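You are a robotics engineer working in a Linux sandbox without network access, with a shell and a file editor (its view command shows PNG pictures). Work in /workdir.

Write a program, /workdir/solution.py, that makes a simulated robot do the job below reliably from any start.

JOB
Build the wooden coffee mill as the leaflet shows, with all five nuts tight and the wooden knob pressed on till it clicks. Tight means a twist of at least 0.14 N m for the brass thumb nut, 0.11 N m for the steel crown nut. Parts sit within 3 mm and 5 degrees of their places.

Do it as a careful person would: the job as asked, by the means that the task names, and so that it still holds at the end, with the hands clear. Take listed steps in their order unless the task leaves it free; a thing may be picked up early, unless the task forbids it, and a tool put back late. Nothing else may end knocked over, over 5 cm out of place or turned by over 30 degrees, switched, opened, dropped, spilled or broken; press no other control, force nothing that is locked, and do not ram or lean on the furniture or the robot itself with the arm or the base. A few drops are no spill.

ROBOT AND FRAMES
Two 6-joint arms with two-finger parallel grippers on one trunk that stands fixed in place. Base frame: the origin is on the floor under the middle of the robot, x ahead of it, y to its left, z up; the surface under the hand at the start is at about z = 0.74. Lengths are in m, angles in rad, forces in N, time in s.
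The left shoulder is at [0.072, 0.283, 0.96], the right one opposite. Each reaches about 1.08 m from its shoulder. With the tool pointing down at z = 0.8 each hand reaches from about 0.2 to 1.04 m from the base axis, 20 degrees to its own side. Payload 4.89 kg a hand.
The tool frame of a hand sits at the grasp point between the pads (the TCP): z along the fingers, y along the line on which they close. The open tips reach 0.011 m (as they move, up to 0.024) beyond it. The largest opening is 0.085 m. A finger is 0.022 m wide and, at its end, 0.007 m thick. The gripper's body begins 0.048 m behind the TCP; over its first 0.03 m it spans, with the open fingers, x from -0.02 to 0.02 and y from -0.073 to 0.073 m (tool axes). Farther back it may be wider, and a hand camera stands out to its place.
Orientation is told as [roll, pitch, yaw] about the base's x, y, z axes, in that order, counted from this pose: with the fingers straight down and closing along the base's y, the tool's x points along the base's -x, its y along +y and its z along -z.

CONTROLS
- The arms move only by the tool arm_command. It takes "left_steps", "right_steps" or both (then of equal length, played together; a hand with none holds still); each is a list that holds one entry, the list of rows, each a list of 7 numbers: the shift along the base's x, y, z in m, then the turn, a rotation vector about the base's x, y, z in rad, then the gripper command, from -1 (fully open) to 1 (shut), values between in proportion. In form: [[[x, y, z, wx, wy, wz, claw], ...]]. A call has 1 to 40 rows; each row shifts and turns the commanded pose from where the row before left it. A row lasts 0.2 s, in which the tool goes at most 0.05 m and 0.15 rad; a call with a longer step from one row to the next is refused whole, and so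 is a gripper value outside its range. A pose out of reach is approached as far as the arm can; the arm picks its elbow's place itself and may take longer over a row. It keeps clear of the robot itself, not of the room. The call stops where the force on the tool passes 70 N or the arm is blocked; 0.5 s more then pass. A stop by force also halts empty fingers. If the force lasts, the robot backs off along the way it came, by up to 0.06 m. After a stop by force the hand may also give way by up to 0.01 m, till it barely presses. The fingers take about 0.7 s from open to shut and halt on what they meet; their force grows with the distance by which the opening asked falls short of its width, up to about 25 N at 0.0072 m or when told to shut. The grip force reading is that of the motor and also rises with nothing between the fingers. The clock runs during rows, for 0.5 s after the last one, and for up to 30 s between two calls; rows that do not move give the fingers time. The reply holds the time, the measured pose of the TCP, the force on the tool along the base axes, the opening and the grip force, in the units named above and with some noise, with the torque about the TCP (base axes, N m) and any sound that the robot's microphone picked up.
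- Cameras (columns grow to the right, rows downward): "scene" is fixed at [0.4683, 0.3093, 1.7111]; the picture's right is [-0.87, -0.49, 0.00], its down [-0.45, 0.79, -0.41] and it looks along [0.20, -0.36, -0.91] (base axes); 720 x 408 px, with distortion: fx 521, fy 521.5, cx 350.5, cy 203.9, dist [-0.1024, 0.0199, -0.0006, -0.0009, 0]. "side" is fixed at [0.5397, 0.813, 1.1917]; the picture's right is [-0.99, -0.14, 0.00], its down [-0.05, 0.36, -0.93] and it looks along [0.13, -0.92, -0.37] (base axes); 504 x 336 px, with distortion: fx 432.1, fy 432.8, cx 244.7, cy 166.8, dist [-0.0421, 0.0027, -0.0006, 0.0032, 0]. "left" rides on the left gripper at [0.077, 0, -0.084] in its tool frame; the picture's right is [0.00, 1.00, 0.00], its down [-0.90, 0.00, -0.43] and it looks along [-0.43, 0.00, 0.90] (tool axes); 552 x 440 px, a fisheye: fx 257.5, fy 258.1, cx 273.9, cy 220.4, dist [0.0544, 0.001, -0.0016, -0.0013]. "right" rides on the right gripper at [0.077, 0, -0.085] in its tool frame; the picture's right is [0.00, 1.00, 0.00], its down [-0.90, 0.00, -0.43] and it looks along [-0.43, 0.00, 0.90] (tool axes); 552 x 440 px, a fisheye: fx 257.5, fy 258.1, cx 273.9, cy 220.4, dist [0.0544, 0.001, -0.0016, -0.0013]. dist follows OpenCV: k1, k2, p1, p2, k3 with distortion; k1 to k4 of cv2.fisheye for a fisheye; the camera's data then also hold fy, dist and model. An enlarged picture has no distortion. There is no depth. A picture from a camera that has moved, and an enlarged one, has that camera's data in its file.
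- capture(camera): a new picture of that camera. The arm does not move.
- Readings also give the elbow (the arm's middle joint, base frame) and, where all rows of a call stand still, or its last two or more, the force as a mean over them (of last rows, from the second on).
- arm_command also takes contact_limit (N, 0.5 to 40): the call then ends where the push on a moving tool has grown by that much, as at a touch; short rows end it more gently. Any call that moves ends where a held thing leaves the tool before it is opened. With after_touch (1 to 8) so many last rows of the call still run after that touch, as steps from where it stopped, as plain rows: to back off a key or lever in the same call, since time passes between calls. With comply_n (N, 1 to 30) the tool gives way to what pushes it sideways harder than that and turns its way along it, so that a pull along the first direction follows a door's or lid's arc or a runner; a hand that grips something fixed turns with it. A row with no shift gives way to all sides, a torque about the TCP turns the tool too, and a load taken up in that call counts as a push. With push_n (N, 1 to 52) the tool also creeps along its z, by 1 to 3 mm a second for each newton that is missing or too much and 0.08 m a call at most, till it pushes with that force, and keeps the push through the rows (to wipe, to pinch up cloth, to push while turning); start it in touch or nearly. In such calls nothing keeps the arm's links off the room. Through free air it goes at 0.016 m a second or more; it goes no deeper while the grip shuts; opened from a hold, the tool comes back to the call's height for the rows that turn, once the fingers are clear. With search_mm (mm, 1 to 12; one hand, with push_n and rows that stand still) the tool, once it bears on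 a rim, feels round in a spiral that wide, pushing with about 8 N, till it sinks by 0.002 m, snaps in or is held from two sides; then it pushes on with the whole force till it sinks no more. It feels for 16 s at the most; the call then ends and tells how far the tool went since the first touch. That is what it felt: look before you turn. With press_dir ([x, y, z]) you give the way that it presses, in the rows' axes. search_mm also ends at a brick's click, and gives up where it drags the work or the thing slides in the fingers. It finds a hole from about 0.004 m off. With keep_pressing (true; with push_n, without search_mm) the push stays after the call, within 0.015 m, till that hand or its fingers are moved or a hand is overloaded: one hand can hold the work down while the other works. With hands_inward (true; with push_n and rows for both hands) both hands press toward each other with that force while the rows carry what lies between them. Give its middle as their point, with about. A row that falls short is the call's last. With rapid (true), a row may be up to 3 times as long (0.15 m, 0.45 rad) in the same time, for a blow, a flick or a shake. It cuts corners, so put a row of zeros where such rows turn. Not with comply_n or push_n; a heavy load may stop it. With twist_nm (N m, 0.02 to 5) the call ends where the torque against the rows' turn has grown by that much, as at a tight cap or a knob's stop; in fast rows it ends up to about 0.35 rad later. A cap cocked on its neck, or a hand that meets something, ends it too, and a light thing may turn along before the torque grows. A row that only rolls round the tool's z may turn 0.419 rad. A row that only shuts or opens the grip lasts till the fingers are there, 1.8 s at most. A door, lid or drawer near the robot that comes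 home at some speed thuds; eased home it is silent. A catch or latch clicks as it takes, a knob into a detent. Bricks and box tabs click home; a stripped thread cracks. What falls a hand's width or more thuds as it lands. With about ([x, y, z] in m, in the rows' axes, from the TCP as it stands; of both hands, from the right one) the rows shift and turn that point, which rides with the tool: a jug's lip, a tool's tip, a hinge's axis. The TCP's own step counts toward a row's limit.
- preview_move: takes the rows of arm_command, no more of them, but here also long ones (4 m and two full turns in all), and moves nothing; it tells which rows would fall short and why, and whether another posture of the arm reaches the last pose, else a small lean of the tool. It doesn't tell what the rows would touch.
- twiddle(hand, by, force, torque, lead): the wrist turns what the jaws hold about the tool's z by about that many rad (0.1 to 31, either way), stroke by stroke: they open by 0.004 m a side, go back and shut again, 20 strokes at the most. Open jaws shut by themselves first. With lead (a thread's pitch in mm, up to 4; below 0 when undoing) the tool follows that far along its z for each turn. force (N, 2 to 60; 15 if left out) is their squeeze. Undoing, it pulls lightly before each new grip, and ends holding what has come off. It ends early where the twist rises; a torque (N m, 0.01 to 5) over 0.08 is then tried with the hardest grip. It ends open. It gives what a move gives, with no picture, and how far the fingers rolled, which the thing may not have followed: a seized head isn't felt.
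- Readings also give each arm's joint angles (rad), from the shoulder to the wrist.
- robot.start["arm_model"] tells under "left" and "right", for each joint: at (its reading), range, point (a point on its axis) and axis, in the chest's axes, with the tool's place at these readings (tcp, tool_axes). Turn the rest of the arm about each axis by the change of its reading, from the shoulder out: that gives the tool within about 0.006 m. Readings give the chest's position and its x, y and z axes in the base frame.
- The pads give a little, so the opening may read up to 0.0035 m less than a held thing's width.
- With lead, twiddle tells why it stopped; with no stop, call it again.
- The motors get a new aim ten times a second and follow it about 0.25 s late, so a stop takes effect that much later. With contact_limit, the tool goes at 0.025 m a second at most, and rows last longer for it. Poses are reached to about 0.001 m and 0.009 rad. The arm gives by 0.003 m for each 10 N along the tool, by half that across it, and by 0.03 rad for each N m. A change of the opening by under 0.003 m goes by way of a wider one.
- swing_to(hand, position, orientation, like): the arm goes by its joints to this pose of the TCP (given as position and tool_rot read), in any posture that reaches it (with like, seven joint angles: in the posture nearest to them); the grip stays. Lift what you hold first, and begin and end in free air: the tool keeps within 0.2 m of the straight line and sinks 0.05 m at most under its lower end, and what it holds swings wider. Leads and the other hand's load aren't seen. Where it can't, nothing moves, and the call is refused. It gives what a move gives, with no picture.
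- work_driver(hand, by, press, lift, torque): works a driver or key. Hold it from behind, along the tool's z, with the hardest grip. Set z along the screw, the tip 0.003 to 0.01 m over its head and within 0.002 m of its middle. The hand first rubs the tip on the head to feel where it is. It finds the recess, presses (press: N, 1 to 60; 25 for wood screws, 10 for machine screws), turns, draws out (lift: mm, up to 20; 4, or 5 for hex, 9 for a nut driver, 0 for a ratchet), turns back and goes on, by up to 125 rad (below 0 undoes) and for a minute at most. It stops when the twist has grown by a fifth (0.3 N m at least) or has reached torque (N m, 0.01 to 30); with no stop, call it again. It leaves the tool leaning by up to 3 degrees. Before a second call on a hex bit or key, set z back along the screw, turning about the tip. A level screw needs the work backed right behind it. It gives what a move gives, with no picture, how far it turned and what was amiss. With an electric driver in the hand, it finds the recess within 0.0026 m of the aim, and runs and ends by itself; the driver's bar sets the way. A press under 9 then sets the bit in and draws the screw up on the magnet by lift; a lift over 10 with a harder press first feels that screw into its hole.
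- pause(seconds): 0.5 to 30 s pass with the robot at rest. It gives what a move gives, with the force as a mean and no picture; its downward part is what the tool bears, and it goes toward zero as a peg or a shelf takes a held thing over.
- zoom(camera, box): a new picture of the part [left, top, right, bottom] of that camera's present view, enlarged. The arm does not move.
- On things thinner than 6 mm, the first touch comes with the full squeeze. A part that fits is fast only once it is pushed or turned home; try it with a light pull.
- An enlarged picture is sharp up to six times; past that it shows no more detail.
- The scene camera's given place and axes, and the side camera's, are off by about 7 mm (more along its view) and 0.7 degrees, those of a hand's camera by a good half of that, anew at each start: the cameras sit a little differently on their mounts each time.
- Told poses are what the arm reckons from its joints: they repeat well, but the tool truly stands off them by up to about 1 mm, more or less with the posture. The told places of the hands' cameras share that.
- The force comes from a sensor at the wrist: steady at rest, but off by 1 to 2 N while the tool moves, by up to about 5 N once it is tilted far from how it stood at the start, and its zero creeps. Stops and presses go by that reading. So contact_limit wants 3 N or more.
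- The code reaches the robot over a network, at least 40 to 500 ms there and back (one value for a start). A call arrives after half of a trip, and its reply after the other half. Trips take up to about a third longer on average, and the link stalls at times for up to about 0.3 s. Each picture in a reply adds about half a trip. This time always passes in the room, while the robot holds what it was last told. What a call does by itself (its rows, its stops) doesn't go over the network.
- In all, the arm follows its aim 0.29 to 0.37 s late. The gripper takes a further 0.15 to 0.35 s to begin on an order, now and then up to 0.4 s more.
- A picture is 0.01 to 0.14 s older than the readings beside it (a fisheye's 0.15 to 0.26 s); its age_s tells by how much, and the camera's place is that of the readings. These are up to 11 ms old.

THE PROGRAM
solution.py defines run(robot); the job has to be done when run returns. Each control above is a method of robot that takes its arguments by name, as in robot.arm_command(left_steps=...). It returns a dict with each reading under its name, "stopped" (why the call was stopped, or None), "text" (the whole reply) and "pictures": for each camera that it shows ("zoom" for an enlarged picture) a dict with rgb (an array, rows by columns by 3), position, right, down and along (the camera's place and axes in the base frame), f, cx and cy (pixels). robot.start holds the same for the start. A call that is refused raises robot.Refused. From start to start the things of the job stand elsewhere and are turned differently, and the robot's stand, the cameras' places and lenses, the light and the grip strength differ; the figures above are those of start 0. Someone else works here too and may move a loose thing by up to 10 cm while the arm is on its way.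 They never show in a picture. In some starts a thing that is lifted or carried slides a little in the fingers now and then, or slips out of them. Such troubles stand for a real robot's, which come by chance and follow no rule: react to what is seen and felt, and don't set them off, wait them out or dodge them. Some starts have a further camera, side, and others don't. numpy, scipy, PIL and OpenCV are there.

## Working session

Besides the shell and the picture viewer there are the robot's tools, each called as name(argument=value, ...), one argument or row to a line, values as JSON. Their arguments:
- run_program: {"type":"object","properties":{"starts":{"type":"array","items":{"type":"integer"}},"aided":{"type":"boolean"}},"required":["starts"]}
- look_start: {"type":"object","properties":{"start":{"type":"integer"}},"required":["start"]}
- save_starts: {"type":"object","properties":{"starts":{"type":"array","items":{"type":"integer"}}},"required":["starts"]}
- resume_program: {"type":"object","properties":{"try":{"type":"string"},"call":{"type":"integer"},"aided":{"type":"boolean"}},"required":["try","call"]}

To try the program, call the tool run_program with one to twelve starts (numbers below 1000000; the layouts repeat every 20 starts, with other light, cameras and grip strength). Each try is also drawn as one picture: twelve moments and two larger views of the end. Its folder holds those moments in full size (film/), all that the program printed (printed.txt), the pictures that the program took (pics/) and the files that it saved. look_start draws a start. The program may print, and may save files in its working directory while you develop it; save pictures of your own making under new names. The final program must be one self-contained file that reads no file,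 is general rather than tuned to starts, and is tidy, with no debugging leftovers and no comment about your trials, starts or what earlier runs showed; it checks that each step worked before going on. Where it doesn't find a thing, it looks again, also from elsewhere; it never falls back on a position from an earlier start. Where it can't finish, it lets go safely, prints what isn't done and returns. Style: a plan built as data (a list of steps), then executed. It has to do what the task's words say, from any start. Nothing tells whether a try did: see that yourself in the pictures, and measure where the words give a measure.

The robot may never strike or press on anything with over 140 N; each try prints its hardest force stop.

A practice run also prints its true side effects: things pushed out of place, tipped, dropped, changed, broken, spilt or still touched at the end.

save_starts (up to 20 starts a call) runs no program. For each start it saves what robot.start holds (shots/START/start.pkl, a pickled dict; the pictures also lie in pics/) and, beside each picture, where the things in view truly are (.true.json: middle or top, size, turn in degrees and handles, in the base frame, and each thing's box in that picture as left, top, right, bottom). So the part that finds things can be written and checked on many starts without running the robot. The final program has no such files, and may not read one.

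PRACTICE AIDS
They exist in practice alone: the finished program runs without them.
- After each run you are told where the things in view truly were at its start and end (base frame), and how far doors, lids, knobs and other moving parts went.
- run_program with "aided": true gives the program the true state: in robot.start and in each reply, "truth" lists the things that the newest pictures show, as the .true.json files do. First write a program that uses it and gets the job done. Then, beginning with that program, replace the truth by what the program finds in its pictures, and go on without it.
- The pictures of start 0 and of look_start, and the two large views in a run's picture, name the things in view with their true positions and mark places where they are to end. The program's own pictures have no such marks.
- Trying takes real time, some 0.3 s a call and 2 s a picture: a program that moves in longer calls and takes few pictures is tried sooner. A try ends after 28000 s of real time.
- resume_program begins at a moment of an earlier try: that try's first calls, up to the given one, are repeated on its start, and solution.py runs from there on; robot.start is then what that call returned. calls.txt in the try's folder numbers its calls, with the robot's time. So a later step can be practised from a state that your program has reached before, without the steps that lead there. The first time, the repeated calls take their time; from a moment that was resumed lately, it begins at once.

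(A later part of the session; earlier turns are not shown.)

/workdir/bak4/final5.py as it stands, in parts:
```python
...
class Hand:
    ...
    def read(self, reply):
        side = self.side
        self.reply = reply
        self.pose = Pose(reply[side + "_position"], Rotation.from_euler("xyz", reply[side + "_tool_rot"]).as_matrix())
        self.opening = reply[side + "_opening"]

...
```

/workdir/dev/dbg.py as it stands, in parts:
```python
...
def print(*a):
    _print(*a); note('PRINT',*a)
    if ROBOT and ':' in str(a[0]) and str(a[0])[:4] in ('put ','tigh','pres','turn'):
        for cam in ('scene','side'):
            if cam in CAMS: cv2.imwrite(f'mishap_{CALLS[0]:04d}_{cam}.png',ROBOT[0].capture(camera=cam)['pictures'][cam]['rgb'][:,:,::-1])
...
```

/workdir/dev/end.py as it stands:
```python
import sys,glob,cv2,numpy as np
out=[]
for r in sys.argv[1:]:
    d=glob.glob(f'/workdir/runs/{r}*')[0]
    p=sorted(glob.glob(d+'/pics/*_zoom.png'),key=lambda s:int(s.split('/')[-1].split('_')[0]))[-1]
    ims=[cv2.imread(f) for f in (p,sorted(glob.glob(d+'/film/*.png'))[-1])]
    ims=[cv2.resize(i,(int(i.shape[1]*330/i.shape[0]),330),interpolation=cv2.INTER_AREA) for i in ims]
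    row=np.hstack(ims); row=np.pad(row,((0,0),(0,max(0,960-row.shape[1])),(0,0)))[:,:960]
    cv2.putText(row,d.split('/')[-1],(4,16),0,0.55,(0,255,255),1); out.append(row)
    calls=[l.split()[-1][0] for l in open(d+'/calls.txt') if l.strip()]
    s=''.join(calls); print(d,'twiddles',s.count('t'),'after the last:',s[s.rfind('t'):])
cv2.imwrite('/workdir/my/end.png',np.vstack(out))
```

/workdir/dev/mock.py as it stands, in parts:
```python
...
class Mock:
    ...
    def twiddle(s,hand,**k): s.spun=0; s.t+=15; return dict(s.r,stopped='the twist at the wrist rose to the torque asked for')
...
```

run_program(
  starts=[74,79,84,83],
)

```text
start 74: the program ran to its end; ended at 1561 s after 712 calls; force stops 0; side effects: none; picture: runs/055_start74/film.png
truly, at the start (base frame, m): mill frame middle [0.534, -0.051, 0.794], turned -82.0 degrees; grounds drawer middle [0.455, 0.163, 0.761], turned -109.0 degrees; mill wall panel middle [0.61, 0.164, 0.781], turned -103.0 degrees; mill wall panel middle [0.645, 0.156, 0.781], turned -103.0 degrees; mill wall panel middle [0.68, 0.148, 0.781], turned -103.0 degrees; mill front rail middle [0.575, 0.172, 0.759], turned -103.0 degrees; mill top plate middle [0.711, -0.026, 0.745], turned -85.0 degrees; steel ring burr middle [0.65, -0.18, 0.752], turned 25.0 degrees; burr spindle middle [0.661, 0.083, 0.806], turned -103.0 degrees; copper bean hopper middle [0.692, -0.323, 0.76], turned 179.0 degrees; steel spacer middle [0.646, -0.259, 0.746], turned -180.0 degrees; notched grind wheel middle [0.562, -0.287, 0.744], turned 7.0 degrees; black lock ring middle [0.742, -0.189, 0.744], turned 123.0 degrees; mill crank arm middle [0.37, 0.014, 0.753], turned 125.0 degrees; brass thumb nut middle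 [0.376, -0.079, 0.746], turned -80.0 degrees; brass thumb nut middle [0.402, -0.151, 0.746], turned -105.0 degrees
truly, at the end (base frame, m): mill frame middle [0.537, -0.051, 0.794], turned -83.0 degrees; grounds drawer middle [0.524, -0.053, 0.775], turned -82.0 degrees; mill wall panel middle [0.543, -0.095, 0.789], turned -173.0 degrees; mill wall panel middle [0.581, -0.045, 0.789], turned 97.0 degrees; mill wall panel middle [0.532, -0.006, 0.789], turned -173.0 degrees; mill front rail middle [0.493, -0.056, 0.811], turned 97.0 degrees; mill top plate middle [0.538, -0.05, 0.829], turned -83.0 degrees; steel ring burr middle [0.537, -0.049, 0.83], turned 47.0 degrees; burr spindle middle [0.537, -0.049, 0.871], turned 95.0 degrees; copper bean hopper middle [0.537, -0.05, 0.854], turned -83.0 degrees; steel spacer middle [0.537, -0.05, 0.88], turned -157.0 degrees; notched grind wheel middle [0.537, -0.05, 0.89], turned 29.0 degrees; black lock ring middle [0.537, -0.049, 0.898], turned -172.0 degrees; mill crank arm middle [0.541, -0.08, 0.914], turned -84.0 degrees; brass thumb nut middle [0.497, -0.102, 0.84], turned -110.0 degrees; brass thumb nut middle [0.589, -0.09, 0.84], turned -108.0 degrees
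tighten thumb nut 2: the thumb nut does not come tight
The coffee mill is built.

start 79: the program ran to its end; ended at 1787 s after 744 calls; force stops 0; side effects: none; picture: runs/055_start79/film.png
truly, at the start (base frame, m): mill frame middle [0.516, 0.017, 0.794], turned -92.0 degrees; grounds drawer middle [0.462, 0.226, 0.761], turned -115.0 degrees; mill wall panel middle [0.597, 0.208, 0.781], turned -90.0 degrees; mill wall panel middle [0.633, 0.208, 0.781], turned -90.0 degrees; mill wall panel middle [0.669, 0.208, 0.781], turned -90.0 degrees; mill front rail middle [0.561, 0.209, 0.759], turned -90.0 degrees; mill top plate middle [0.708, 0.005, 0.745], turned -90.0 degrees; steel ring burr middle [0.702, -0.103, 0.752], turned -131.0 degrees; burr spindle middle [0.664, 0.14, 0.806], turned -90.0 degrees; copper bean hopper middle [0.568, -0.178, 0.76], turned 92.0 degrees; steel spacer middle [0.733, -0.194, 0.746], turned -118.0 degrees; notched grind wheel middle [0.357, -0.067, 0.744], turned 161.0 degrees; black lock ring middle [0.454, -0.117, 0.744], turned 162.0 degrees; mill crank arm middle [0.613, -0.28, 0.753], turned -46.0 degrees; brass thumb nut middle [0.471, -0.25, 0.746], turned 79.0 degrees; brass thumb nut middle [0.503, 0.128, 0.746], turned 71.0 degrees
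truly, at the end (base frame, m): mill frame middle [0.516, 0.017, 0.794], turned -95.0 degrees; grounds drawer middle [0.504, 0.018, 0.775], turned -95.0 degrees; mill wall panel middle [0.512, -0.028, 0.789], turned -5.0 degrees; mill wall panel middle [0.561, 0.014, 0.789], turned -95.0 degrees; mill wall panel middle [0.52, 0.062, 0.789], turned -5.0 degrees; mill front rail middle [0.471, 0.021, 0.811], turned -95.0 degrees; mill top plate middle [0.516, 0.017, 0.829], turned -95.0 degrees; steel ring burr middle [0.516, 0.018, 0.83], turned -121.0 degrees; burr spindle middle [0.517, 0.018, 0.871], turned -94.0 degrees; copper bean hopper middle [0.517, 0.018, 0.854], turned 85.0 degrees; steel spacer middle [0.517, 0.018, 0.88], turned -109.0 degrees; notched grind wheel middle [0.517, 0.017, 0.89], turned 158.0 degrees; black lock ring middle [0.517, 0.017, 0.898], turned 136.0 degrees; mill crank arm middle [0.514, -0.015, 0.914], turned -94.0 degrees; brass thumb nut middle [0.474, 0.067, 0.84], turned 92.0 degrees; brass thumb nut middle [0.466, -0.025, 0.84], turned -134.0 degrees
put the top plate on: the left hand was stopped: stopped in row 8 (left hand): the held thing left the tool; the commanded pose is now the measured one
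put thumb nut 4 on its stud: the left hand was stopped: stopped in row 9 (left hand): the held thing left the tool; the commanded pose is now the measured one
The coffee mill is built.

start 84: the program ran to its end; ended at 1682 s after 766 calls; force stops 0; side effects: none; picture: runs/055_start84/film.png
truly, at the start (base frame, m): mill frame middle [0.627, -0.043, 0.794], turned 157.0 degrees; grounds drawer middle [0.561, 0.137, 0.761], turned -7.0 degrees; mill wall panel middle [0.735, 0.163, 0.781], turned -90.0 degrees; mill wall panel middle [0.771, 0.163, 0.781], turned -90.0 degrees; mill wall panel middle [0.807, 0.163, 0.781], turned -90.0 degrees; mill front rail middle [0.699, 0.163, 0.759], turned -90.0 degrees; mill top plate middle [0.791, -0.029, 0.745], turned -80.0 degrees; steel ring burr middle [0.936, -0.318, 0.752], turned 113.0 degrees; burr spindle middle [0.803, 0.095, 0.806], turned -90.0 degrees; copper bean hopper middle [0.802, -0.265, 0.76], turned -125.0 degrees; steel spacer middle [0.858, -0.175, 0.746], turned -29.0 degrees; notched grind wheel middle [0.587, -0.267, 0.744], turned -169.0 degrees; black lock ring middle [0.76, -0.14, 0.744], turned 38.0 degrees; mill crank arm middle [0.455, -0.098, 0.753], turned -43.0 degrees; brass thumb nut middle [0.63, -0.171, 0.746], turned 87.0 degrees; brass thumb nut middle [0.483, 0.055, 0.746], turned 63.0 degrees
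truly, at the end (base frame, m): mill frame middle [0.626, -0.043, 0.794], turned 157.0 degrees; grounds drawer middle [0.631, -0.032, 0.775], turned 157.0 degrees; mill wall panel middle [0.585, -0.025, 0.789], turned -113.0 degrees; mill wall panel middle [0.608, -0.085, 0.789], turned -23.0 degrees; mill wall panel middle [0.667, -0.062, 0.789], turned -113.0 degrees; mill front rail middle [0.644, -0.003, 0.811], turned -23.0 degrees; mill top plate middle [0.626, -0.044, 0.829], turned 67.0 degrees; steel ring burr middle [0.626, -0.044, 0.83], turned 104.0 degrees; burr spindle middle [0.626, -0.045, 0.871], turned -21.0 degrees; copper bean hopper middle [0.626, -0.044, 0.854], turned 155.0 degrees; steel spacer middle [0.626, -0.044, 0.88], turned -23.0 degrees; notched grind wheel middle [0.626, -0.044, 0.89], turned -147.0 degrees; black lock ring middle [0.626, -0.044, 0.898], turned 39.0 degrees; mill crank arm middle [0.596, -0.033, 0.914], turned 159.0 degrees; brass thumb nut middle [0.686, -0.02, 0.84], turned 20.0 degrees; brass thumb nut middle [0.65, -0.104, 0.84], turned 35.0 degrees
put the ring burr in: the right hand was stopped: stopped in row 5 (right hand): the held thing left the tool; the commanded pose is now the measured one
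put the spacer on: the spacer is not where it was seen
put the grind wheel on: the right hand was stopped: stopped in row 8 (right hand): the held thing left the tool; the commanded pose is now the measured one
The coffee mill is built.

start 83: the program ran to its end; ended at 1807 s after 818 calls; force stops 0; side effects: none; picture: runs/055_start83/film.png
truly, at the start (base frame, m): mill frame middle [0.57, -0.083, 0.794], turned -90.0 degrees; grounds drawer middle [0.512, 0.101, 0.761], turned 71.0 degrees; mill wall panel middle [0.676, 0.119, 0.781], turned -105.0 degrees; mill wall panel middle [0.711, 0.11, 0.781], turned -105.0 degrees; mill wall panel middle [0.745, 0.101, 0.781], turned -105.0 degrees; mill front rail middle [0.641, 0.129, 0.759], turned -105.0 degrees; mill top plate middle [0.707, -0.085, 0.745], turned -92.0 degrees; steel ring burr middle [0.616, -0.264, 0.752], turned -75.0 degrees; burr spindle middle [0.724, 0.036, 0.806], turned -105.0 degrees; copper bean hopper middle [0.646, -0.398, 0.76], turned 7.0 degrees; steel spacer middle [0.722, -0.387, 0.746], turned -29.0 degrees; notched grind wheel middle [0.382, -0.183, 0.744], turned 55.0 degrees; black lock ring middle [0.433, -0.321, 0.744], turned -40.0 degrees; mill crank arm middle [0.535, -0.235, 0.753], turned -103.0 degrees; brass thumb nut middle [0.383, 0.005, 0.746], turned 69.0 degrees; brass thumb nut middle [0.484, -0.421, 0.746], turned 69.0 degrees
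truly, at the end (base frame, m): mill frame middle [0.571, -0.085, 0.794], turned -91.0 degrees; grounds drawer middle [0.558, -0.085, 0.775], turned -91.0 degrees; mill wall panel middle [0.57, -0.13, 0.789], turned 179.0 degrees; mill wall panel middle [0.616, -0.086, 0.789], turned 89.0 degrees; mill wall panel middle [0.572, -0.041, 0.789], turned 179.0 degrees; mill front rail middle [0.526, -0.085, 0.811], turned 89.0 degrees; mill top plate middle [0.571, -0.085, 0.829], turned 179.0 degrees; steel ring burr middle [0.571, -0.085, 0.83], turned -61.0 degrees; burr spindle middle [0.571, -0.085, 0.871], turned 90.0 degrees; copper bean hopper middle [0.571, -0.084, 0.854], turned 89.0 degrees; steel spacer middle [0.571, -0.084, 0.88], turned 35.0 degrees; notched grind wheel middle [0.571, -0.084, 0.89], turned 54.0 degrees; black lock ring middle [0.571, -0.084, 0.898], turned -25.0 degrees; mill crank arm middle [0.57, -0.117, 0.914], turned -91.0 degrees; brass thumb nut middle [0.526, -0.039, 0.84], turned 34.0 degrees; brass thumb nut middle [0.616, -0.132, 0.84], turned 106.0 degrees
put the back wall in: the right hand was stopped: stopped in row 5 (right hand): the held thing left the tool; the commanded pose is now the measured one
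tighten thumb nut 1: the thumb nut does not come tight
put thumb nut 2 on its stud: the right hand was stopped: stopped in row 5 (right hand): the held thing left the tool; the commanded pose is now the measured one
The coffee mill is built.
```

```bash
cd /workdir; python3 dev/end.py 055_start74 055_start79 055_start84 055_start83; ls runs/055_start74; for s in 74 83; do echo == $s; grep -n -i "twiddle" runs/055_start$s/calls.txt | cut -c1-330; done; grep -n "def tighten" -A48 solution.py
```

```text
/workdir/runs/055_start74 twiddles 8 after the last: taaaaaaaaazaaaazaazzzaaaaaaaaaazzzaaaaaaaaaaaaaaazzza
/workdir/runs/055_start79 twiddles 5 after the last: taaaaaaaaaazaaaazaazzzaaaaaaaazzzaaaaaaaaaaaaazzza
/workdir/runs/055_start84 twiddles 5 after the last: taaaaaaaaaazaaaaazaazzzaaaaaaaaaaaaazzzaaaaaaaaaaaaazzza
/workdir/runs/055_start83 twiddles 9 after the last: taaaaaaaaazaaaazaazzzaaaaaaaaaazzzaaaaaaaaaaaaazzzaaaaaaaaaaaaazzza
calls.txt
film
film.png
pics
printed.txt
solution.py
== 74
240:240 534.7 s twiddle
300:300 675.2 s twiddle
301:301 687.7 s twiddle
356:356 817.1 s twiddle
357:357 825.8 s twiddle
393:393 920.2 s twiddle
452:452 1074.0 s twiddle
660:660 1475.8 s twiddle
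== 83
289:289 627.7 s twiddle
290:290 649.5 s twiddle
326:326 737.6 s twiddle
327:327 750.2 s twiddle
384:384 897.9 s twiddle
481:481 1124.4 s twiddle
547:547 1287.5 s twiddle
751:751 1683.1 s twiddle
752:752 1698.8 s twiddle
1683:    def tighten(self, screwing):
1684-        """Spins the last nut down with a light grip until it seats, and then draws it to its torque."""
1685-        nut, grip = self.bench.mounted[-1], screwing.grip
1686-        if screwing.steadied:
1687-            hand = self.hands[int(self.bench.first(CRANK).pose.R[1, 0] > 0)]
1688-        else:
1689-            hand = min(self.hands, key=lambda hand: flat(nut.pose.p - hand.base) + 0.1 * (hand is not self.worker))
1690-        self.reach_down(hand, self.sight_nut(hand, nut, screwing), nut.top[2])
1691-        if screwing.steadied:
1692-            self.steady_crank(self.other(hand))
1693-        self.spin_down(hand, nut, grip)
1694-        for _ in range(2):
1695-            hand.read(self.robot.twiddle(hand=hand.side, by=2, force=15, torque=screwing.torque, lead=1.0))
1696-            hand.aim, hand.claw = hand.pose, 1 - 2 * hand.opening / WIDEST
1697-            if "rose to the torque" in (hand.reply["stopped"] or ""):
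1698-                break
1699-        else:
1700-            raise Mishap(f"the {nut.kind.name} does not come tight")
1701-        if screwing.steadied:
1702-            hand.set_opening(grip.width - 0.004)
1703-            hand.spin(0.23, twist_nm=0.05)
1704-            hand.set_opening(grip.opening)
1705-            self.withdraw(self.other(hand))
1706-        hand.move(hand.aim.shifted(z=0.03), step=0.015)
1707-
1708-    def sight_nut(self, hand, nut, screwing):
1709-        """Measures a nut on its thread, and the crank if that is under it. Gives the hand's pose for turning it."""
1710-        self.engage(hand)
1711-        hand.set_opening(screwing.grip.opening)
1712-        heading = hand.heading(nut.pose)
1713-        axis = Pose.level(self.sight(hand, nut, screwing.mark, heading).p, heading).at_height(TABLE + screwing.height)
1714-        if screwing.steadied:
1715-            crank = self.bench.first(CRANK)
1716-            view = hand.look(padded(crank.pose(ring(CRANK.radius, 0.006)), 0.004))
1717-            score, pose = locate(view, CRANK_ARM, crank.pose, 0.004, HALF)
1718-            if score < 0.25:
1719-                raise Mishap("the crank is not to be seen")
1720-            crank.put(Pose.level(crank.pose.p, pose.yaw))
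1721-        return axis * screwing.grip.hand_poses(0.0)[0]
1722-
1723-    def spin_down(self, hand, nut, grip):
1724-        """Strokes of nearly a whole turn. A nut that sticks before its thread is used up is eased back first."""
1725-        axis = hand.aim
1726-        for _ in range(13):
1727-            hand.spin(STROKE / 2 - hand.roll(hand.pose))
1728-            hand.set_opening(grip.width - 0.0045)
1729-            angle, stuck = hand.spin(-STROKE, twist_nm=0.06)
1730-            nut.screwed -= angle
1731-            if stuck and nut.screwed < 28:
```

View /workdir/my/end.png

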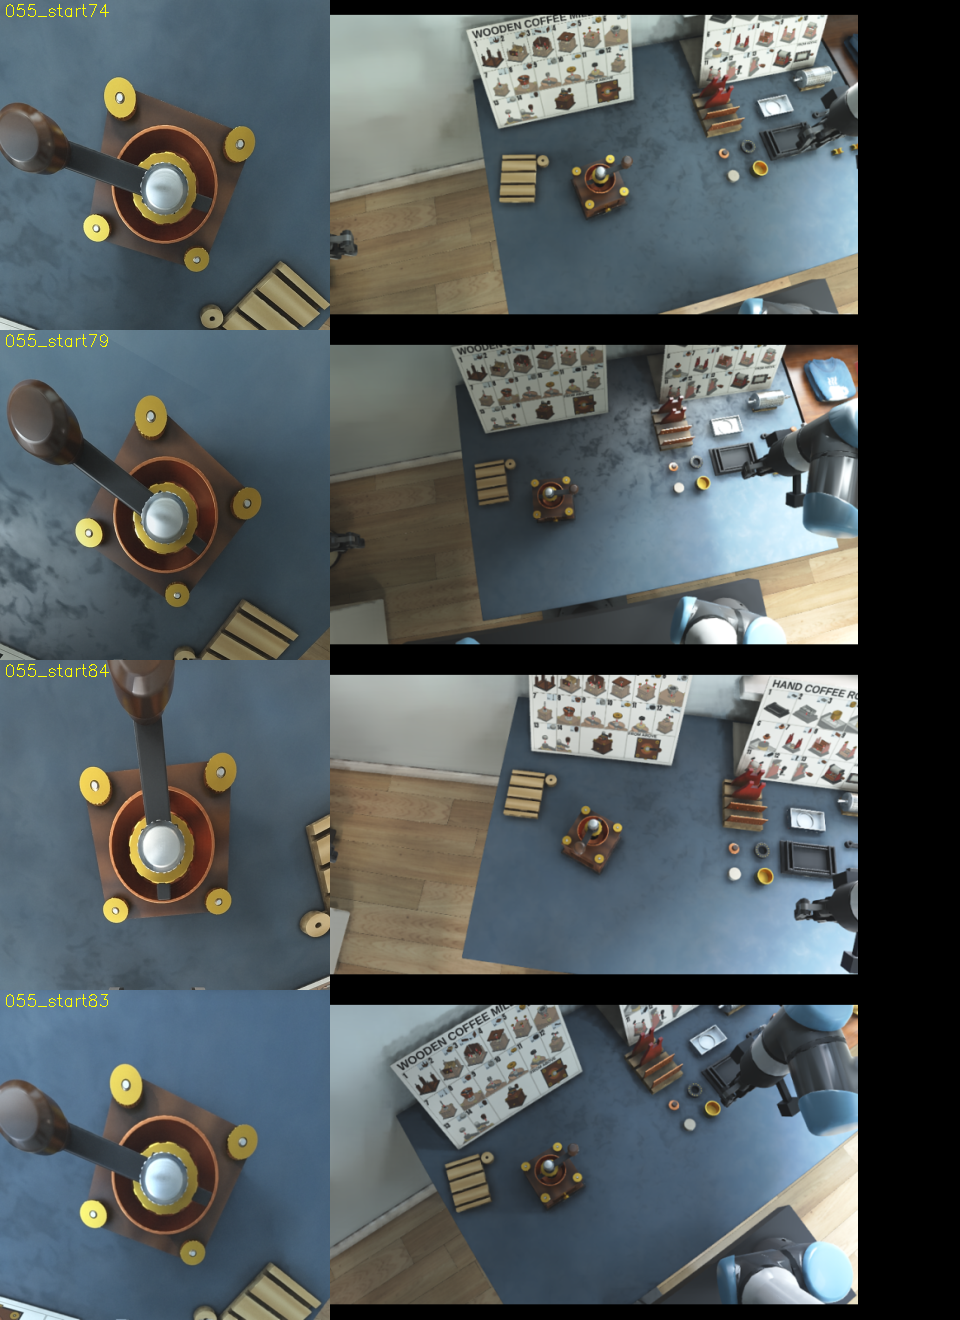

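```bash
cd /workdir; grep -n "SCREWING =" -A1 solution.py; sed -n 1723,1745p solution.py; sed -n '288,360p' runs/055_start74/calls.txt | tr '\n' ';'; echo; sed -n '275,330p' runs/055_start83/calls.txt | tr '\n' ';'; echo; for d in runs/05[23]_start*; do echo $d $(grep -c twiddle $d/calls.txt); done; cmp solution.py bak4/final5.py && echo same
```

```text
1824:CROWN_SCREWING = Screwing(Grip(0.023, 0.002, 0.035, 0.032), CROWN_ON_SPINDLE, 0.175, 0.16, steadied=True)
1825-
    def spin_down(self, hand, nut, grip):
        """Strokes of nearly a whole turn. A nut that sticks before its thread is used up is eased back first."""
        axis = hand.aim
        for _ in range(13):
            hand.spin(STROKE / 2 - hand.roll(hand.pose))
            hand.set_opening(grip.width - 0.0045)
            angle, stuck = hand.spin(-STROKE, twist_nm=0.06)
            nut.screwed -= angle
            if stuck and nut.screwed < 28:
                nut.screwed -= hand.spin(min(1.5, -angle))[0]
                stuck = False
            hand.set_opening(grip.release)
            hand.move(axis.turned(hand.aim.yaw - axis.yaw))
            if stuck:
                return
        raise Mishap(f"the {nut.kind.name} does not run down its thread")

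    def steady_crank(self, hand):
        """Puts two fingers loosely astride the crank's arm, from beyond its end, so that the spindle cannot spin."""
        crank = self.bench.first(CRANK).pose
        goal = Pose.leaning(crank((0.055, 0.0, 0.0)), crank.yaw + HALF, 0.96) * Pose((0.0, 0.0, finger_length(0.02)))
        hand.set_opening(0.024)
        self.travel(hand, goal * Pose((0.0, 0.0, 0.14)))
288 635.1 s arm_command;289 639.9 s arm_command;290 642.2 s arm_command;291 646.1 s arm_command;292 647.4 s arm_command;293 654.6 s arm_command;294 656.8 s arm_command;295 660.8 s arm_command;296 662.1 s arm_command;297 664.3 s arm_command;298 665.6 s arm_command;299 666.8 s arm_command;300 675.2 s twiddle;301 687.7 s twiddle;302 689.4 s arm_command;303 693.0 s arm_command;304 693.1 s zoom;305 694.9 s arm_command;306 699.6 s arm_command;307 701.1 s arm_command;308 703.9 s arm_command;309 705.2 s arm_command;310 705.3 s zoom;311 707.1 s arm_command;312 710.8 s arm_command;313 710.9 s zoom;314 711.0 s zoom;315 711.2 s zoom;316 713.2 s arm_command;317 714.4 s arm_command;318 715.9 s arm_command;319 717.4 s arm_command;320 719.1 s arm_command;321 721.2 s arm_command;322 723.0 s arm_command;323 724.7 s arm_command;324 726.3 s arm_command;325 728.2 s arm_command;326 728.3 s zoom;327 728.5 s zoom;328 730.5 s arm_command;329 731.6 s arm_command;330 733.3 s arm_command;331 735.8 s arm_command;332 737.4 s arm_command;333 742.1 s arm_command;334 743.4 s arm_command;335 747.3 s arm_command;336 748.7 s arm_command;337 754.7 s arm_command;338 756.7 s arm_command;339 760.7 s arm_command;340 762.0 s arm_command;341 768.8 s arm_command;342 771.0 s arm_command;343 774.9 s arm_command;344 776.2 s arm_command;345 781.9 s arm_command;346 784.1 s arm_command;347 788.0 s arm_command;348 789.3 s arm_command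;349 796.9 s arm_command;350 799.4 s arm_command;351 803.3 s arm_command;352 804.8 s arm_command;353 806.0 s arm_command;354 807.3 s arm_command;355 808.4 s arm_command;356 817.1 s twiddle;357 825.8 s twiddle;358 827.1 s arm_command;359 828.8 s arm_command;360 833.5 s arm_command;
275 572.8 s arm_command;276 576.7 s arm_command;277 578.0 s arm_command;278 584.0 s arm_command;279 586.2 s arm_command;280 590.1 s arm_command;281 591.4 s arm_command;282 598.6 s arm_command;283 600.8 s arm_command;284 604.7 s arm_command;285 606.0 s arm_command;286 610.0 s arm_command;287 611.3 s arm_command;288 612.5 s arm_command;289 627.7 s twiddle;290 649.5 s twiddle;291 650.8 s arm_command;292 652.5 s arm_command;293 658.0 s arm_command;294 660.2 s arm_command;295 660.2 s zoom;296 662.6 s arm_command;297 662.7 s zoom;298 664.9 s arm_command;299 665.0 s zoom;300 668.4 s arm_command;301 672.3 s arm_command;302 672.4 s zoom;303 674.8 s arm_command;304 674.8 s zoom;305 677.0 s arm_command;306 677.1 s zoom;307 679.6 s arm_command;308 679.7 s zoom;309 681.9 s arm_command;310 682.0 s zoom;311 684.8 s arm_command;312 684.9 s zoom;313 700.7 s arm_command;314 704.6 s arm_command;315 704.7 s zoom;316 704.8 s zoom;317 706.8 s arm_command;318 707.9 s arm_command;319 709.4 s arm_command;320 711.1 s arm_command;321 713.6 s arm_command;322 715.0 s arm_command;323 716.4 s arm_command;324 717.7 s arm_command;325 718.8 s arm_command;326 737.6 s twiddle;327 750.2 s twiddle;328 752.0 s arm_command;329 755.8 s arm_command;330 755.9 s zoom;
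runs/052_start61 5
runs/052_start66 5
runs/052_start69 5
runs/052_start77 5
runs/053_start62 5
runs/053_start64 0
runs/053_start65 5
runs/053_start71 5
same
```

```bash
cd /workdir; grep -n "Screwing(" solution.py; cat > solution.py <<'E'
def run(robot):
    s = robot.start
    print(s["text"][:900])
    side = min(("left", "right"), key=lambda k: s[k + "_position"][2])
    print(side, s[side + "_position"])
    for torque in (0.15, 0.18):
        r = robot.twiddle(hand=side, by=1, force=15, torque=torque, lead=1.0)
        print("PROBE", torque, r["stopped"], "|", r["text"][:400], r[side + "_position"])
    print(robot.capture(camera=side)["text"][:100])
E
```

```text
1821:             Screwing(Grip(0.0225, 0.0045, 0.034, 0.031), NUT_ON_STUD, 0.094, 0.2))]
1824:CROWN_SCREWING = Screwing(Grip(0.023, 0.002, 0.035, 0.032), CROWN_ON_SPINDLE, 0.175, 0.16, steadied=True)
```

resume_program(
  try="055_start83",
  call=327,
)

```text
start 83: the program ran to its end; ended at 775 s after 3 calls; force stops 0; side effects: none; picture: runs/056_start83/film.png
truly, at the start (base frame, m): mill frame middle [0.57, -0.083, 0.794], turned -90.0 degrees; grounds drawer middle [0.512, 0.101, 0.761], turned 71.0 degrees; mill wall panel middle [0.676, 0.119, 0.781], turned -105.0 degrees; mill wall panel middle [0.711, 0.11, 0.781], turned -105.0 degrees; mill wall panel middle [0.745, 0.101, 0.781], turned -105.0 degrees; mill front rail middle [0.641, 0.129, 0.759], turned -105.0 degrees; mill top plate middle [0.707, -0.085, 0.745], turned -92.0 degrees; steel ring burr middle [0.616, -0.264, 0.752], turned -75.0 degrees; burr spindle middle [0.724, 0.036, 0.806], turned -105.0 degrees; copper bean hopper middle [0.646, -0.398, 0.76], turned 7.0 degrees; steel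 spacer middle [0.722, -0.387, 0.746], turned -29.0 degrees; notched grind wheel middle [0.382, -0.183, 0.744], turned 55.0 degrees; black lock ring middle [0.433, -0.321, 0.744], turned -40.0 degrees; mill crank arm middle [0.535, -0.235, 0.753], turned -103.0 degrees; brass thumb nut middle [0.383, 0.005, 0.746], turned 69.0 degrees; brass thumb nut middle [0.484, -0.421, 0.746], turned 69.0 degrees
truly, at the end (base frame, m): mill frame middle [0.571, -0.086, 0.794], turned -91.0 degrees; grounds drawer middle [0.558, -0.086, 0.775], turned -91.0 degrees; mill wall panel middle [0.57, -0.13, 0.789], turned 179.0 degrees; mill wall panel middle [0.616, -0.086, 0.789], turned 89.0 degrees; mill wall panel middle [0.571, -0.041, 0.789], turned 179.0 degrees; mill front rail middle [0.526, -0.085, 0.811], turned 89.0 degrees; mill top plate middle [0.571, -0.085, 0.829], turned 179.0 degrees; steel ring burr middle [0.616, -0.264, 0.752], turned -75.0 degrees; burr spindle middle [0.724, 0.036, 0.806], turned -105.0 degrees; copper bean hopper middle [0.646, -0.398, 0.76], turned 7.0 degrees; steel spacer middle [0.722, -0.387, 0.746], turned -29.0 degrees; notched grind wheel middle [0.382, -0.183, 0.744], turned 55.0 degrees; black lock ring middle [0.433, -0.321, 0.744], turned -40.0 degrees; mill crank arm middle [0.535, -0.235, 0.753], turned -103.0 degrees; brass thumb nut middle [0.383, 0.005, 0.746], turned 69.0 degrees; brass thumb nut middle [0.616, -0.132, 0.84], turned 106.0 degrees
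time: 750.2
left_position: [0.4495, 0.4599, 1.0803]
left_tool_rot: [0.005, 0.001, -0.002]
left_contact_force: [-0.1, -1.2, -0.5]
left_mean force: [0.02, -1.16, -0.42]
left_torque: [0.15, -0.01, 0.02]
left_opening: 0.0139
left_grasp_force: 0.1
left_joint angles: [-0.449, -0.288, 0.0, 1.976, 1.686, 1.576, -0.45]
left_elbow: [-0.046, 0.3609, 1.367]
right_position: [0.6162, -0.1321, 0.8621]
right_tool_rot: [-0.004, -0.002, 0.64]
right_contact_force: [-0.3, 0.5, 0.8]
right_mean force: [-0.35, 0.49, 0.66]
right_torque: [-0.08, -0.05, 0.0]
right_opening: 0.0327
right_grasp_force: 0.0
right_joint angles: [0.264, 0.48, 0.0, 1.726, 2.21, 1.573, -0.377]
right_elbow: [0.2481, -0.3619, 1.337]
chest position: [0.0, 0.0002, 0.9598]
chest axes: [[1.0, 0.0, 0.0], [0.0, 1.0, 0.0], [0.0, 0.0, 1.0]]
fingers rolled: 0.14
strokes: 2
stopped: the twist at the wrist rose to the torque asked for
right [0.6162, -0.1321, 0.8621]
PROBE 0.15 the twist at the wrist rose to the torque asked for | time: 762.7
left_position: [0.4495, 0.4599, 1.0803]
left_tool_rot: [0.005, 0.001, -0.002]
left_contact_force: [-0.2, -1.0, 0.2]
left_mean force: [-0.27, -0.86, 0.27]
left_torque: [0.13, -0.01, 0.02]
left_opening: 0.0139
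left_grasp_force: 0.1
left_joint angles: [-0.449, -0.288, 0.0, 1.976, 1.686, 1.576, -0.45]
left_elbow: [-0.046, 0.3609, 1.367]
right_position: [0.6163, -0.1321, 0.8621]
right_tool_ [0.6163, -0.1321, 0.8621]
PROBE 0.18 the twist at the wrist rose to the torque asked for | time: 774.6
left_position: [0.4494, 0.4599, 1.0803]
left_tool_rot: [0.005, 0.001, -0.002]
left_contact_force: [-0.1, -1.0, 0.5]
left_mean force: [0.01, -0.85, -0.22]
left_torque: [0.15, -0.01, 0.02]
left_opening: 0.0139
left_grasp_force: 0.0
left_joint angles: [-0.449, -0.288, 0.0, 1.976, 1.686, 1.576, -0.45]
left_elbow: [-0.046, 0.3609, 1.367]
right_position: [0.6164, -0.132, 0.8622]
right_tool_r [0.6164, -0.132, 0.8622]
taken
```

```bash
cd /workdir; cp solution.py /tmp/probe.py; cp bak4/final5.py solution.py
```

```text
(no output)
```

```bash
cd /workdir; sed -e 's/r\["text"\]\[:400\]/r["text"][-130:]/' -e 's/s\["text"\]\[:900\]/s["text"][-130:]/' /tmp/probe.py > solution.py; cat solution.py
```

```text
def run(robot):
    s = robot.start
    print(s["text"][-130:])
    side = min(("left", "right"), key=lambda k: s[k + "_position"][2])
    print(side, s[side + "_position"])
    for torque in (0.15, 0.18):
        r = robot.twiddle(hand=side, by=1, force=15, torque=torque, lead=1.0)
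        print("PROBE", torque, r["stopped"], "|", r["text"][-130:], r[side + "_position"])
    print(robot.capture(camera=side)["text"][:100])
```

resume_program(
  try="055_start74",
  call=357,
)

```text
start 74: the program ran to its end; ended at 848 s after 3 calls; force stops 0; side effects: none; picture: runs/057_start74/film.png
truly, at the start (base frame, m): mill frame middle [0.534, -0.051, 0.794], turned -82.0 degrees; grounds drawer middle [0.455, 0.163, 0.761], turned -109.0 degrees; mill wall panel middle [0.61, 0.164, 0.781], turned -103.0 degrees; mill wall panel middle [0.645, 0.156, 0.781], turned -103.0 degrees; mill wall panel middle [0.68, 0.148, 0.781], turned -103.0 degrees; mill front rail middle [0.575, 0.172, 0.759], turned -103.0 degrees; mill top plate middle [0.711, -0.026, 0.745], turned -85.0 degrees; steel ring burr middle [0.65, -0.18, 0.752], turned 25.0 degrees; burr spindle middle [0.661, 0.083, 0.806], turned -103.0 degrees; copper bean hopper middle [0.692, -0.323, 0.76], turned 179.0 degrees; steel spacer middle [0.646, -0.259, 0.746], turned -180.0 degrees; notched grind wheel middle [0.562, -0.287, 0.744], turned 7.0 degrees; black lock ring middle [0.742, -0.189, 0.744], turned 123.0 degrees; mill crank arm middle [0.37, 0.014, 0.753], turned 125.0 degrees; brass thumb nut middle [0.376, -0.079, 0.746], turned -80.0 degrees; brass thumb nut middle [0.402, -0.151, 0.746], turned -105.0 degrees
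truly, at the end (base frame, m): mill frame middle [0.537, -0.05, 0.794], turned -82.0 degrees; grounds drawer middle [0.524, -0.052, 0.775], turned -82.0 degrees; mill wall panel middle [0.543, -0.095, 0.789], turned -173.0 degrees; mill wall panel middle [0.581, -0.045, 0.789], turned 98.0 degrees; mill wall panel middle [0.532, -0.006, 0.789], turned -172.0 degrees; mill front rail middle [0.493, -0.056, 0.811], turned 98.0 degrees; mill top plate middle [0.538, -0.05, 0.829], turned -83.0 degrees; steel ring burr middle [0.65, -0.18, 0.752], turned 25.0 degrees; burr spindle middle [0.661, 0.083, 0.806], turned -103.0 degrees; copper bean hopper middle [0.692, -0.323, 0.76], turned 179.0 degrees; steel spacer middle [0.646, -0.259, 0.746], turned -180.0 degrees; notched grind wheel middle [0.562, -0.287, 0.744], turned 7.0 degrees; black lock ring middle [0.742, -0.189, 0.744], turned 123.0 degrees; mill crank arm middle [0.37, 0.014, 0.753], turned 125.0 degrees; brass thumb nut middle [0.376, -0.079, 0.746], turned -80.0 degrees; brass thumb nut middle [0.589, -0.09, 0.84], turned -108.0 degrees
chest position: [0.0, -0.0, 0.96]
chest axes: [[1.0, 0.0, 0.0], [0.0, 1.0, 0.0], [0.0, 0.0, 1.0]]
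fingers rolled: 2.007
strokes: 2
right [0.5778, -0.0023, 0.8622]
PROBE 0.15 None | chest position: [0.0, -0.0, 0.96]
chest axes: [[1.0, 0.0, 0.0], [0.0, 1.0, 0.0], [0.0, 0.0, 1.0]]
fingers rolled: 0.995
strokes: 2 [0.5771, 0.0013, 0.862]
PROBE 0.18 None | chest position: [0.0, -0.0, 0.96]
chest axes: [[1.0, 0.0, 0.0], [0.0, 1.0, 0.0], [0.0, 0.0, 1.0]]
fingers rolled: 0.995
strokes: 1 [0.577, 0.0013, 0.8618]
taken
```

```bash
cd /workdir; cp bak4/final5.py solution.py; cmp solution.py runs/055_start74/solution.py && echo "solution.py is the file that ran in 055"; python3 -c "import ast;ast.parse(open('solution.py').read())"; head -20 solution.py; tail -32 solution.py; grep -n "#" solution.py | head -40
```

```text
solution.py is the file that ran in 055
"""Builds the wooden coffee mill of the leaflet.

The hand cameras survey the table and are calibrated on a thumb nut. Each part is then looked at from close above,
gripped, carried over the mill, whose marks are measured by the same hand, and lowered into its seat by feel.
PLAN, at the end of the file, lists the steps; run works through them and tries a step again when it goes wrong.
"""
import functools
import itertools
import math
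import operator
from dataclasses import dataclass

import cv2
import numpy as np
from scipy import fft
from scipy.optimize import least_squares
from scipy.spatial.transform import Rotation

TABLE = 0.74
QUARTER, HALF, FULL = math.pi / 2, math.pi, 2 * math.pi
    ("tighten the crown nut", Builder.tighten, CROWN_SCREWING),
    ("press the knob on", Builder.mount,
     Fitting(KNOB, Grip(0.0255, 0.012, 0.038, 0.036), seat_at(0.002, CRANK_THROW), 0.024, PIN,
             on=CRANK, catches=True, clicks=True)),
    ("turn the crank to the side", Builder.turn_crank, CROWN_SCREWING),
    ("stand clear", Builder.stand_clear),
]
ATTEMPTS = 10


def perform(builder, title, action, *arguments):
    """Does a step. After a mishap the hands are freed, the table is looked over anew, and the step is begun again."""
    for attempt in range(ATTEMPTS):
        try:
            if attempt:
                builder.free_hands()
                builder.survey()
            action(builder, *arguments)
            return True
        except (Mishap, builder.robot.Refused) as trouble:
            print(f"{title}: {trouble}")
    return False


def run(robot):
    builder = Builder(robot)
    for index, step in enumerate(PLAN):
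        if not perform(builder, *step):
            perform(builder, "let go", Builder.free_hands)
            print("Not done:", "; ".join(title for title, *_ in PLAN[index:]))
            return
    print("The coffee mill is built.")
28:# ---------------------------------------------------------------- geometry
99:# ---------------------------------------------------------------- outlines
154:# ---------------------------------------------------------------- pictures
273:# ---------------------------------------------------------------- the hands
470:# ---------------------------------------------------------------- what things look like
695:# ---------------------------------------------------------------- finding things
851:# ---------------------------------------------------------------- what stands where
1058:# ---------------------------------------------------------------- how parts are handled
1186:    # ---- getting about
1229:    # ---- looking
1392:    # ---- taking and mounting
1681:    # ---- tightening
1758:    # ---- finishing
1806:# ---------------------------------------------------------------- the plan
```

```bash
cd /workdir; sed -n 1812,1823p solution.py; sed -n '356,396p' runs/055_start74/calls.txt | tr '\n' ';'; echo; cat runs/055_start74/printed.txt; ls runs/055_start74/pics | grep png | tr '\n' ' ' | cut -c1-2500
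```

```text
def wall(turn):
    return Fitting(PANEL, Grip(0.006, 0.051, 0.02, 0.014), seat_at(0.014, y=-0.045, turn=turn), 0.069)


def thumb_nut(corner):
    seat = seat_at(0.1, STUD_SPAN, STUD_SPAN, corner * QUARTER)
    return [(f"put thumb nut {corner + 1} on its stud", Builder.mount,
             Fitting(NUT, Grip(0.022, 0.004, 0.034, 0.031), seat, 0.008, STUD, catches=True)),
            (f"tighten thumb nut {corner + 1}", Builder.tighten,
             Screwing(Grip(0.0225, 0.0045, 0.034, 0.031), NUT_ON_STUD, 0.094, 0.2))]


356 817.1 s twiddle;357 825.8 s twiddle;358 827.1 s arm_command;359 828.8 s arm_command;360 833.5 s arm_command;361 836.3 s arm_command;362 836.4 s zoom;363 838.7 s arm_command;364 838.8 s zoom;365 841.0 s arm_command;366 841.1 s zoom;367 844.9 s arm_command;368 848.0 s arm_command;369 848.1 s zoom;370 850.5 s arm_command;371 850.5 s zoom;372 852.7 s arm_command;373 852.8 s zoom;374 855.4 s arm_command;375 855.5 s zoom;376 857.6 s arm_command;377 857.7 s zoom;378 860.1 s arm_command;379 860.2 s zoom;380 876.4 s arm_command;381 881.4 s arm_command;382 881.5 s zoom;383 881.6 s zoom;384 883.6 s arm_command;385 884.8 s arm_command;386 886.3 s arm_command;387 888.0 s arm_command;388 890.5 s arm_command;389 892.1 s arm_command;390 895.5 s arm_command;391 896.8 s arm_command;392 898.0 s arm_command;393 920.2 s twiddle;394 921.9 s arm_command;395 928.0 s arm_command;396 928.1 s zoom;
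tighten thumb nut 2: the thumb nut does not come tight
The coffee mill is built.
000_left.png 000_right.png 000_scene.png 000_side.png 003_zoom.png 006_zoom.png 008_zoom.png 012_zoom.png 015_zoom.png 017_zoom.png 019_zoom.png 022_zoom.png 024_zoom.png 029_zoom.png 031_zoom.png 034_zoom.png 036_zoom.png 039_zoom.png 041_zoom.png 043_zoom.png 046_zoom.png 048_zoom.png 053_zoom.png 055_zoom.png 058_zoom.png 060_zoom.png 063_zoom.png 065_zoom.png 068_zoom.png 070_zoom.png 073_zoom.png 076_zoom.png 078_zoom.png 080_zoom.png 084_zoom.png 090_zoom.png 094_zoom.png 095_zoom.png 104_zoom.png 107_zoom.png 114_zoom.png 117_zoom.png 118_zoom.png 127_zoom.png 129_zoom.png 135_zoom.png 138_zoom.png 139_zoom.png 152_zoom.png 154_zoom.png 161_zoom.png 164_zoom.png 165_zoom.png 177_zoom.png 179_zoom.png 185_zoom.png 189_zoom.png 190_zoom.png 201_zoom.png 207_zoom.png 211_zoom.png 212_zoom.png 220_zoom.png 226_zoom.png 229_zoom.png 230_zoom.png 231_zoom.png 241_zoom.png 242_zoom.png 282_zoom.png 287_zoom.png 291_zoom.png 292_zoom.png 293_zoom.png 306_zoom.png 307_zoom.png 348_zoom.png 354_zoom.png 357_zoom.png 358_zoom.png 359_zoom.png 371_zoom.png 372_zoom.png 409_zoom.png 411_zoom.png 413_zoom.png 416_zoom.png 418_zoom.png 420_zoom.png 422_zoom.png 424_zoom.png 426_zoom.png 430_zoom.png 431_zoom.png 445_zoom.png 450_zoom.png 453_zoom.png 454_zoom.png 455_zoom.png 465_zoom.png 466_zoom.png 507_zoom.png 512_zoom.png 515_zoom.png 516_zoom.png 517_zoom.png 524_zoom.png 526_zoom.png 532_zoom.png 535_zoom.png 536_zoom.png 537_zoom.png 548_zoom.png 555_zoom.png 558_zoom.png 559_zoom.png 560_zoom.png 572_zoom.png 578_zoom.png 581_zoom.png 582_zoom.png 583_zoom.png 593_zoom.png 599_zoom.png 602_zoom.png 603_zoom.png 604_zoom.png 613_zoom.png 618_zoom.png 621_zoom.png 622_zoom.png 623_zoom.png 634_zoom.png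 640_zoom.png 643_zoom.png 644_zoom.png 645_zoom.png 654_zoom.png 659_zoom.png 662_zoom.png 663_zoom.png 664_zoom.png 676_zoom.png 677_zoom.png 678_zoom.png 728_zoom.png 733_zoom.png 736_zoom.png 737_zoom.png 738_zoom.png 749_zoom.png 750_zoom.png 751_zoom.png 768_zoom.png 769_zoom.png 770_zoom.png 
```

```bash
cd /workdir; grep -n "thumb_nut(" solution.py; python3 - <<'E'
import cv2, numpy as np
d='runs/055_start74/pics/'
ims=[]
for n in ('371','372','430','431','768','769','770'):
    im=cv2.imread(d+n+'_zoom.png'); s=380/max(im.shape[:2]); im=cv2.resize(im,None,fx=s,fy=s,interpolation=cv2.INTER_AREA)
    c=np.zeros((380,380,3),np.uint8); c[:im.shape[0],:im.shape[1]]=im
    cv2.putText(c,n,(5,20),0,0.7,(0,255,255),2); ims.append(c)
ims.append(np.zeros_like(ims[0]))
cv2.imwrite('my/n74.png',np.vstack([np.hstack(ims[:4]),np.hstack(ims[4:])]))
E
```

```text
1816:def thumb_nut(corner):
1843:    *(step for corner in (0, 2, 1, 3) for step in thumb_nut(corner)),
```

View /workdir/my/n74.png

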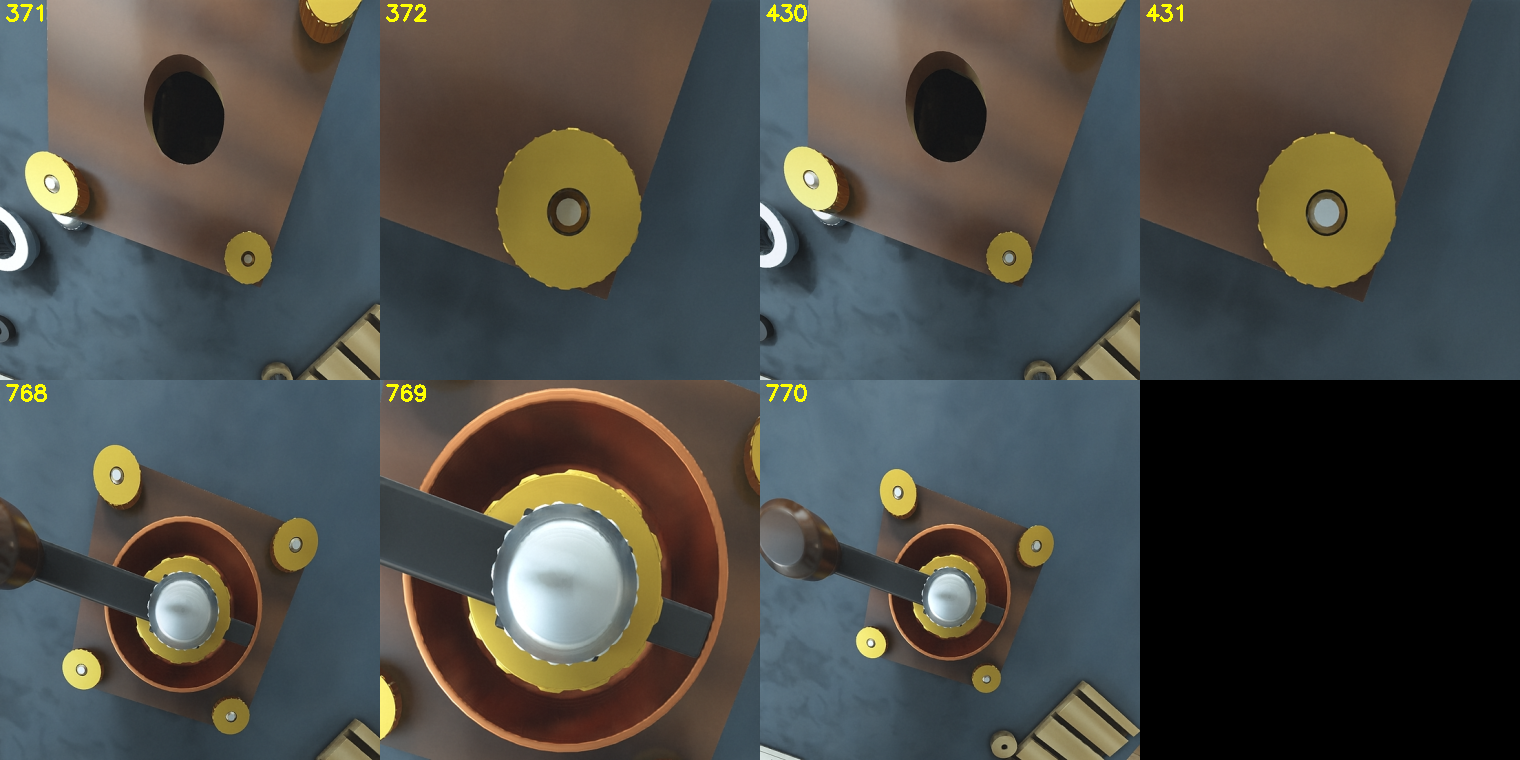

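```bash
cd /workdir; cmp solution.py runs/055_start83/solution.py && cmp solution.py bak4/final5.py && echo "final file in place"; wc -l solution.py
```

```text
final file in place
1892 solution.py
```

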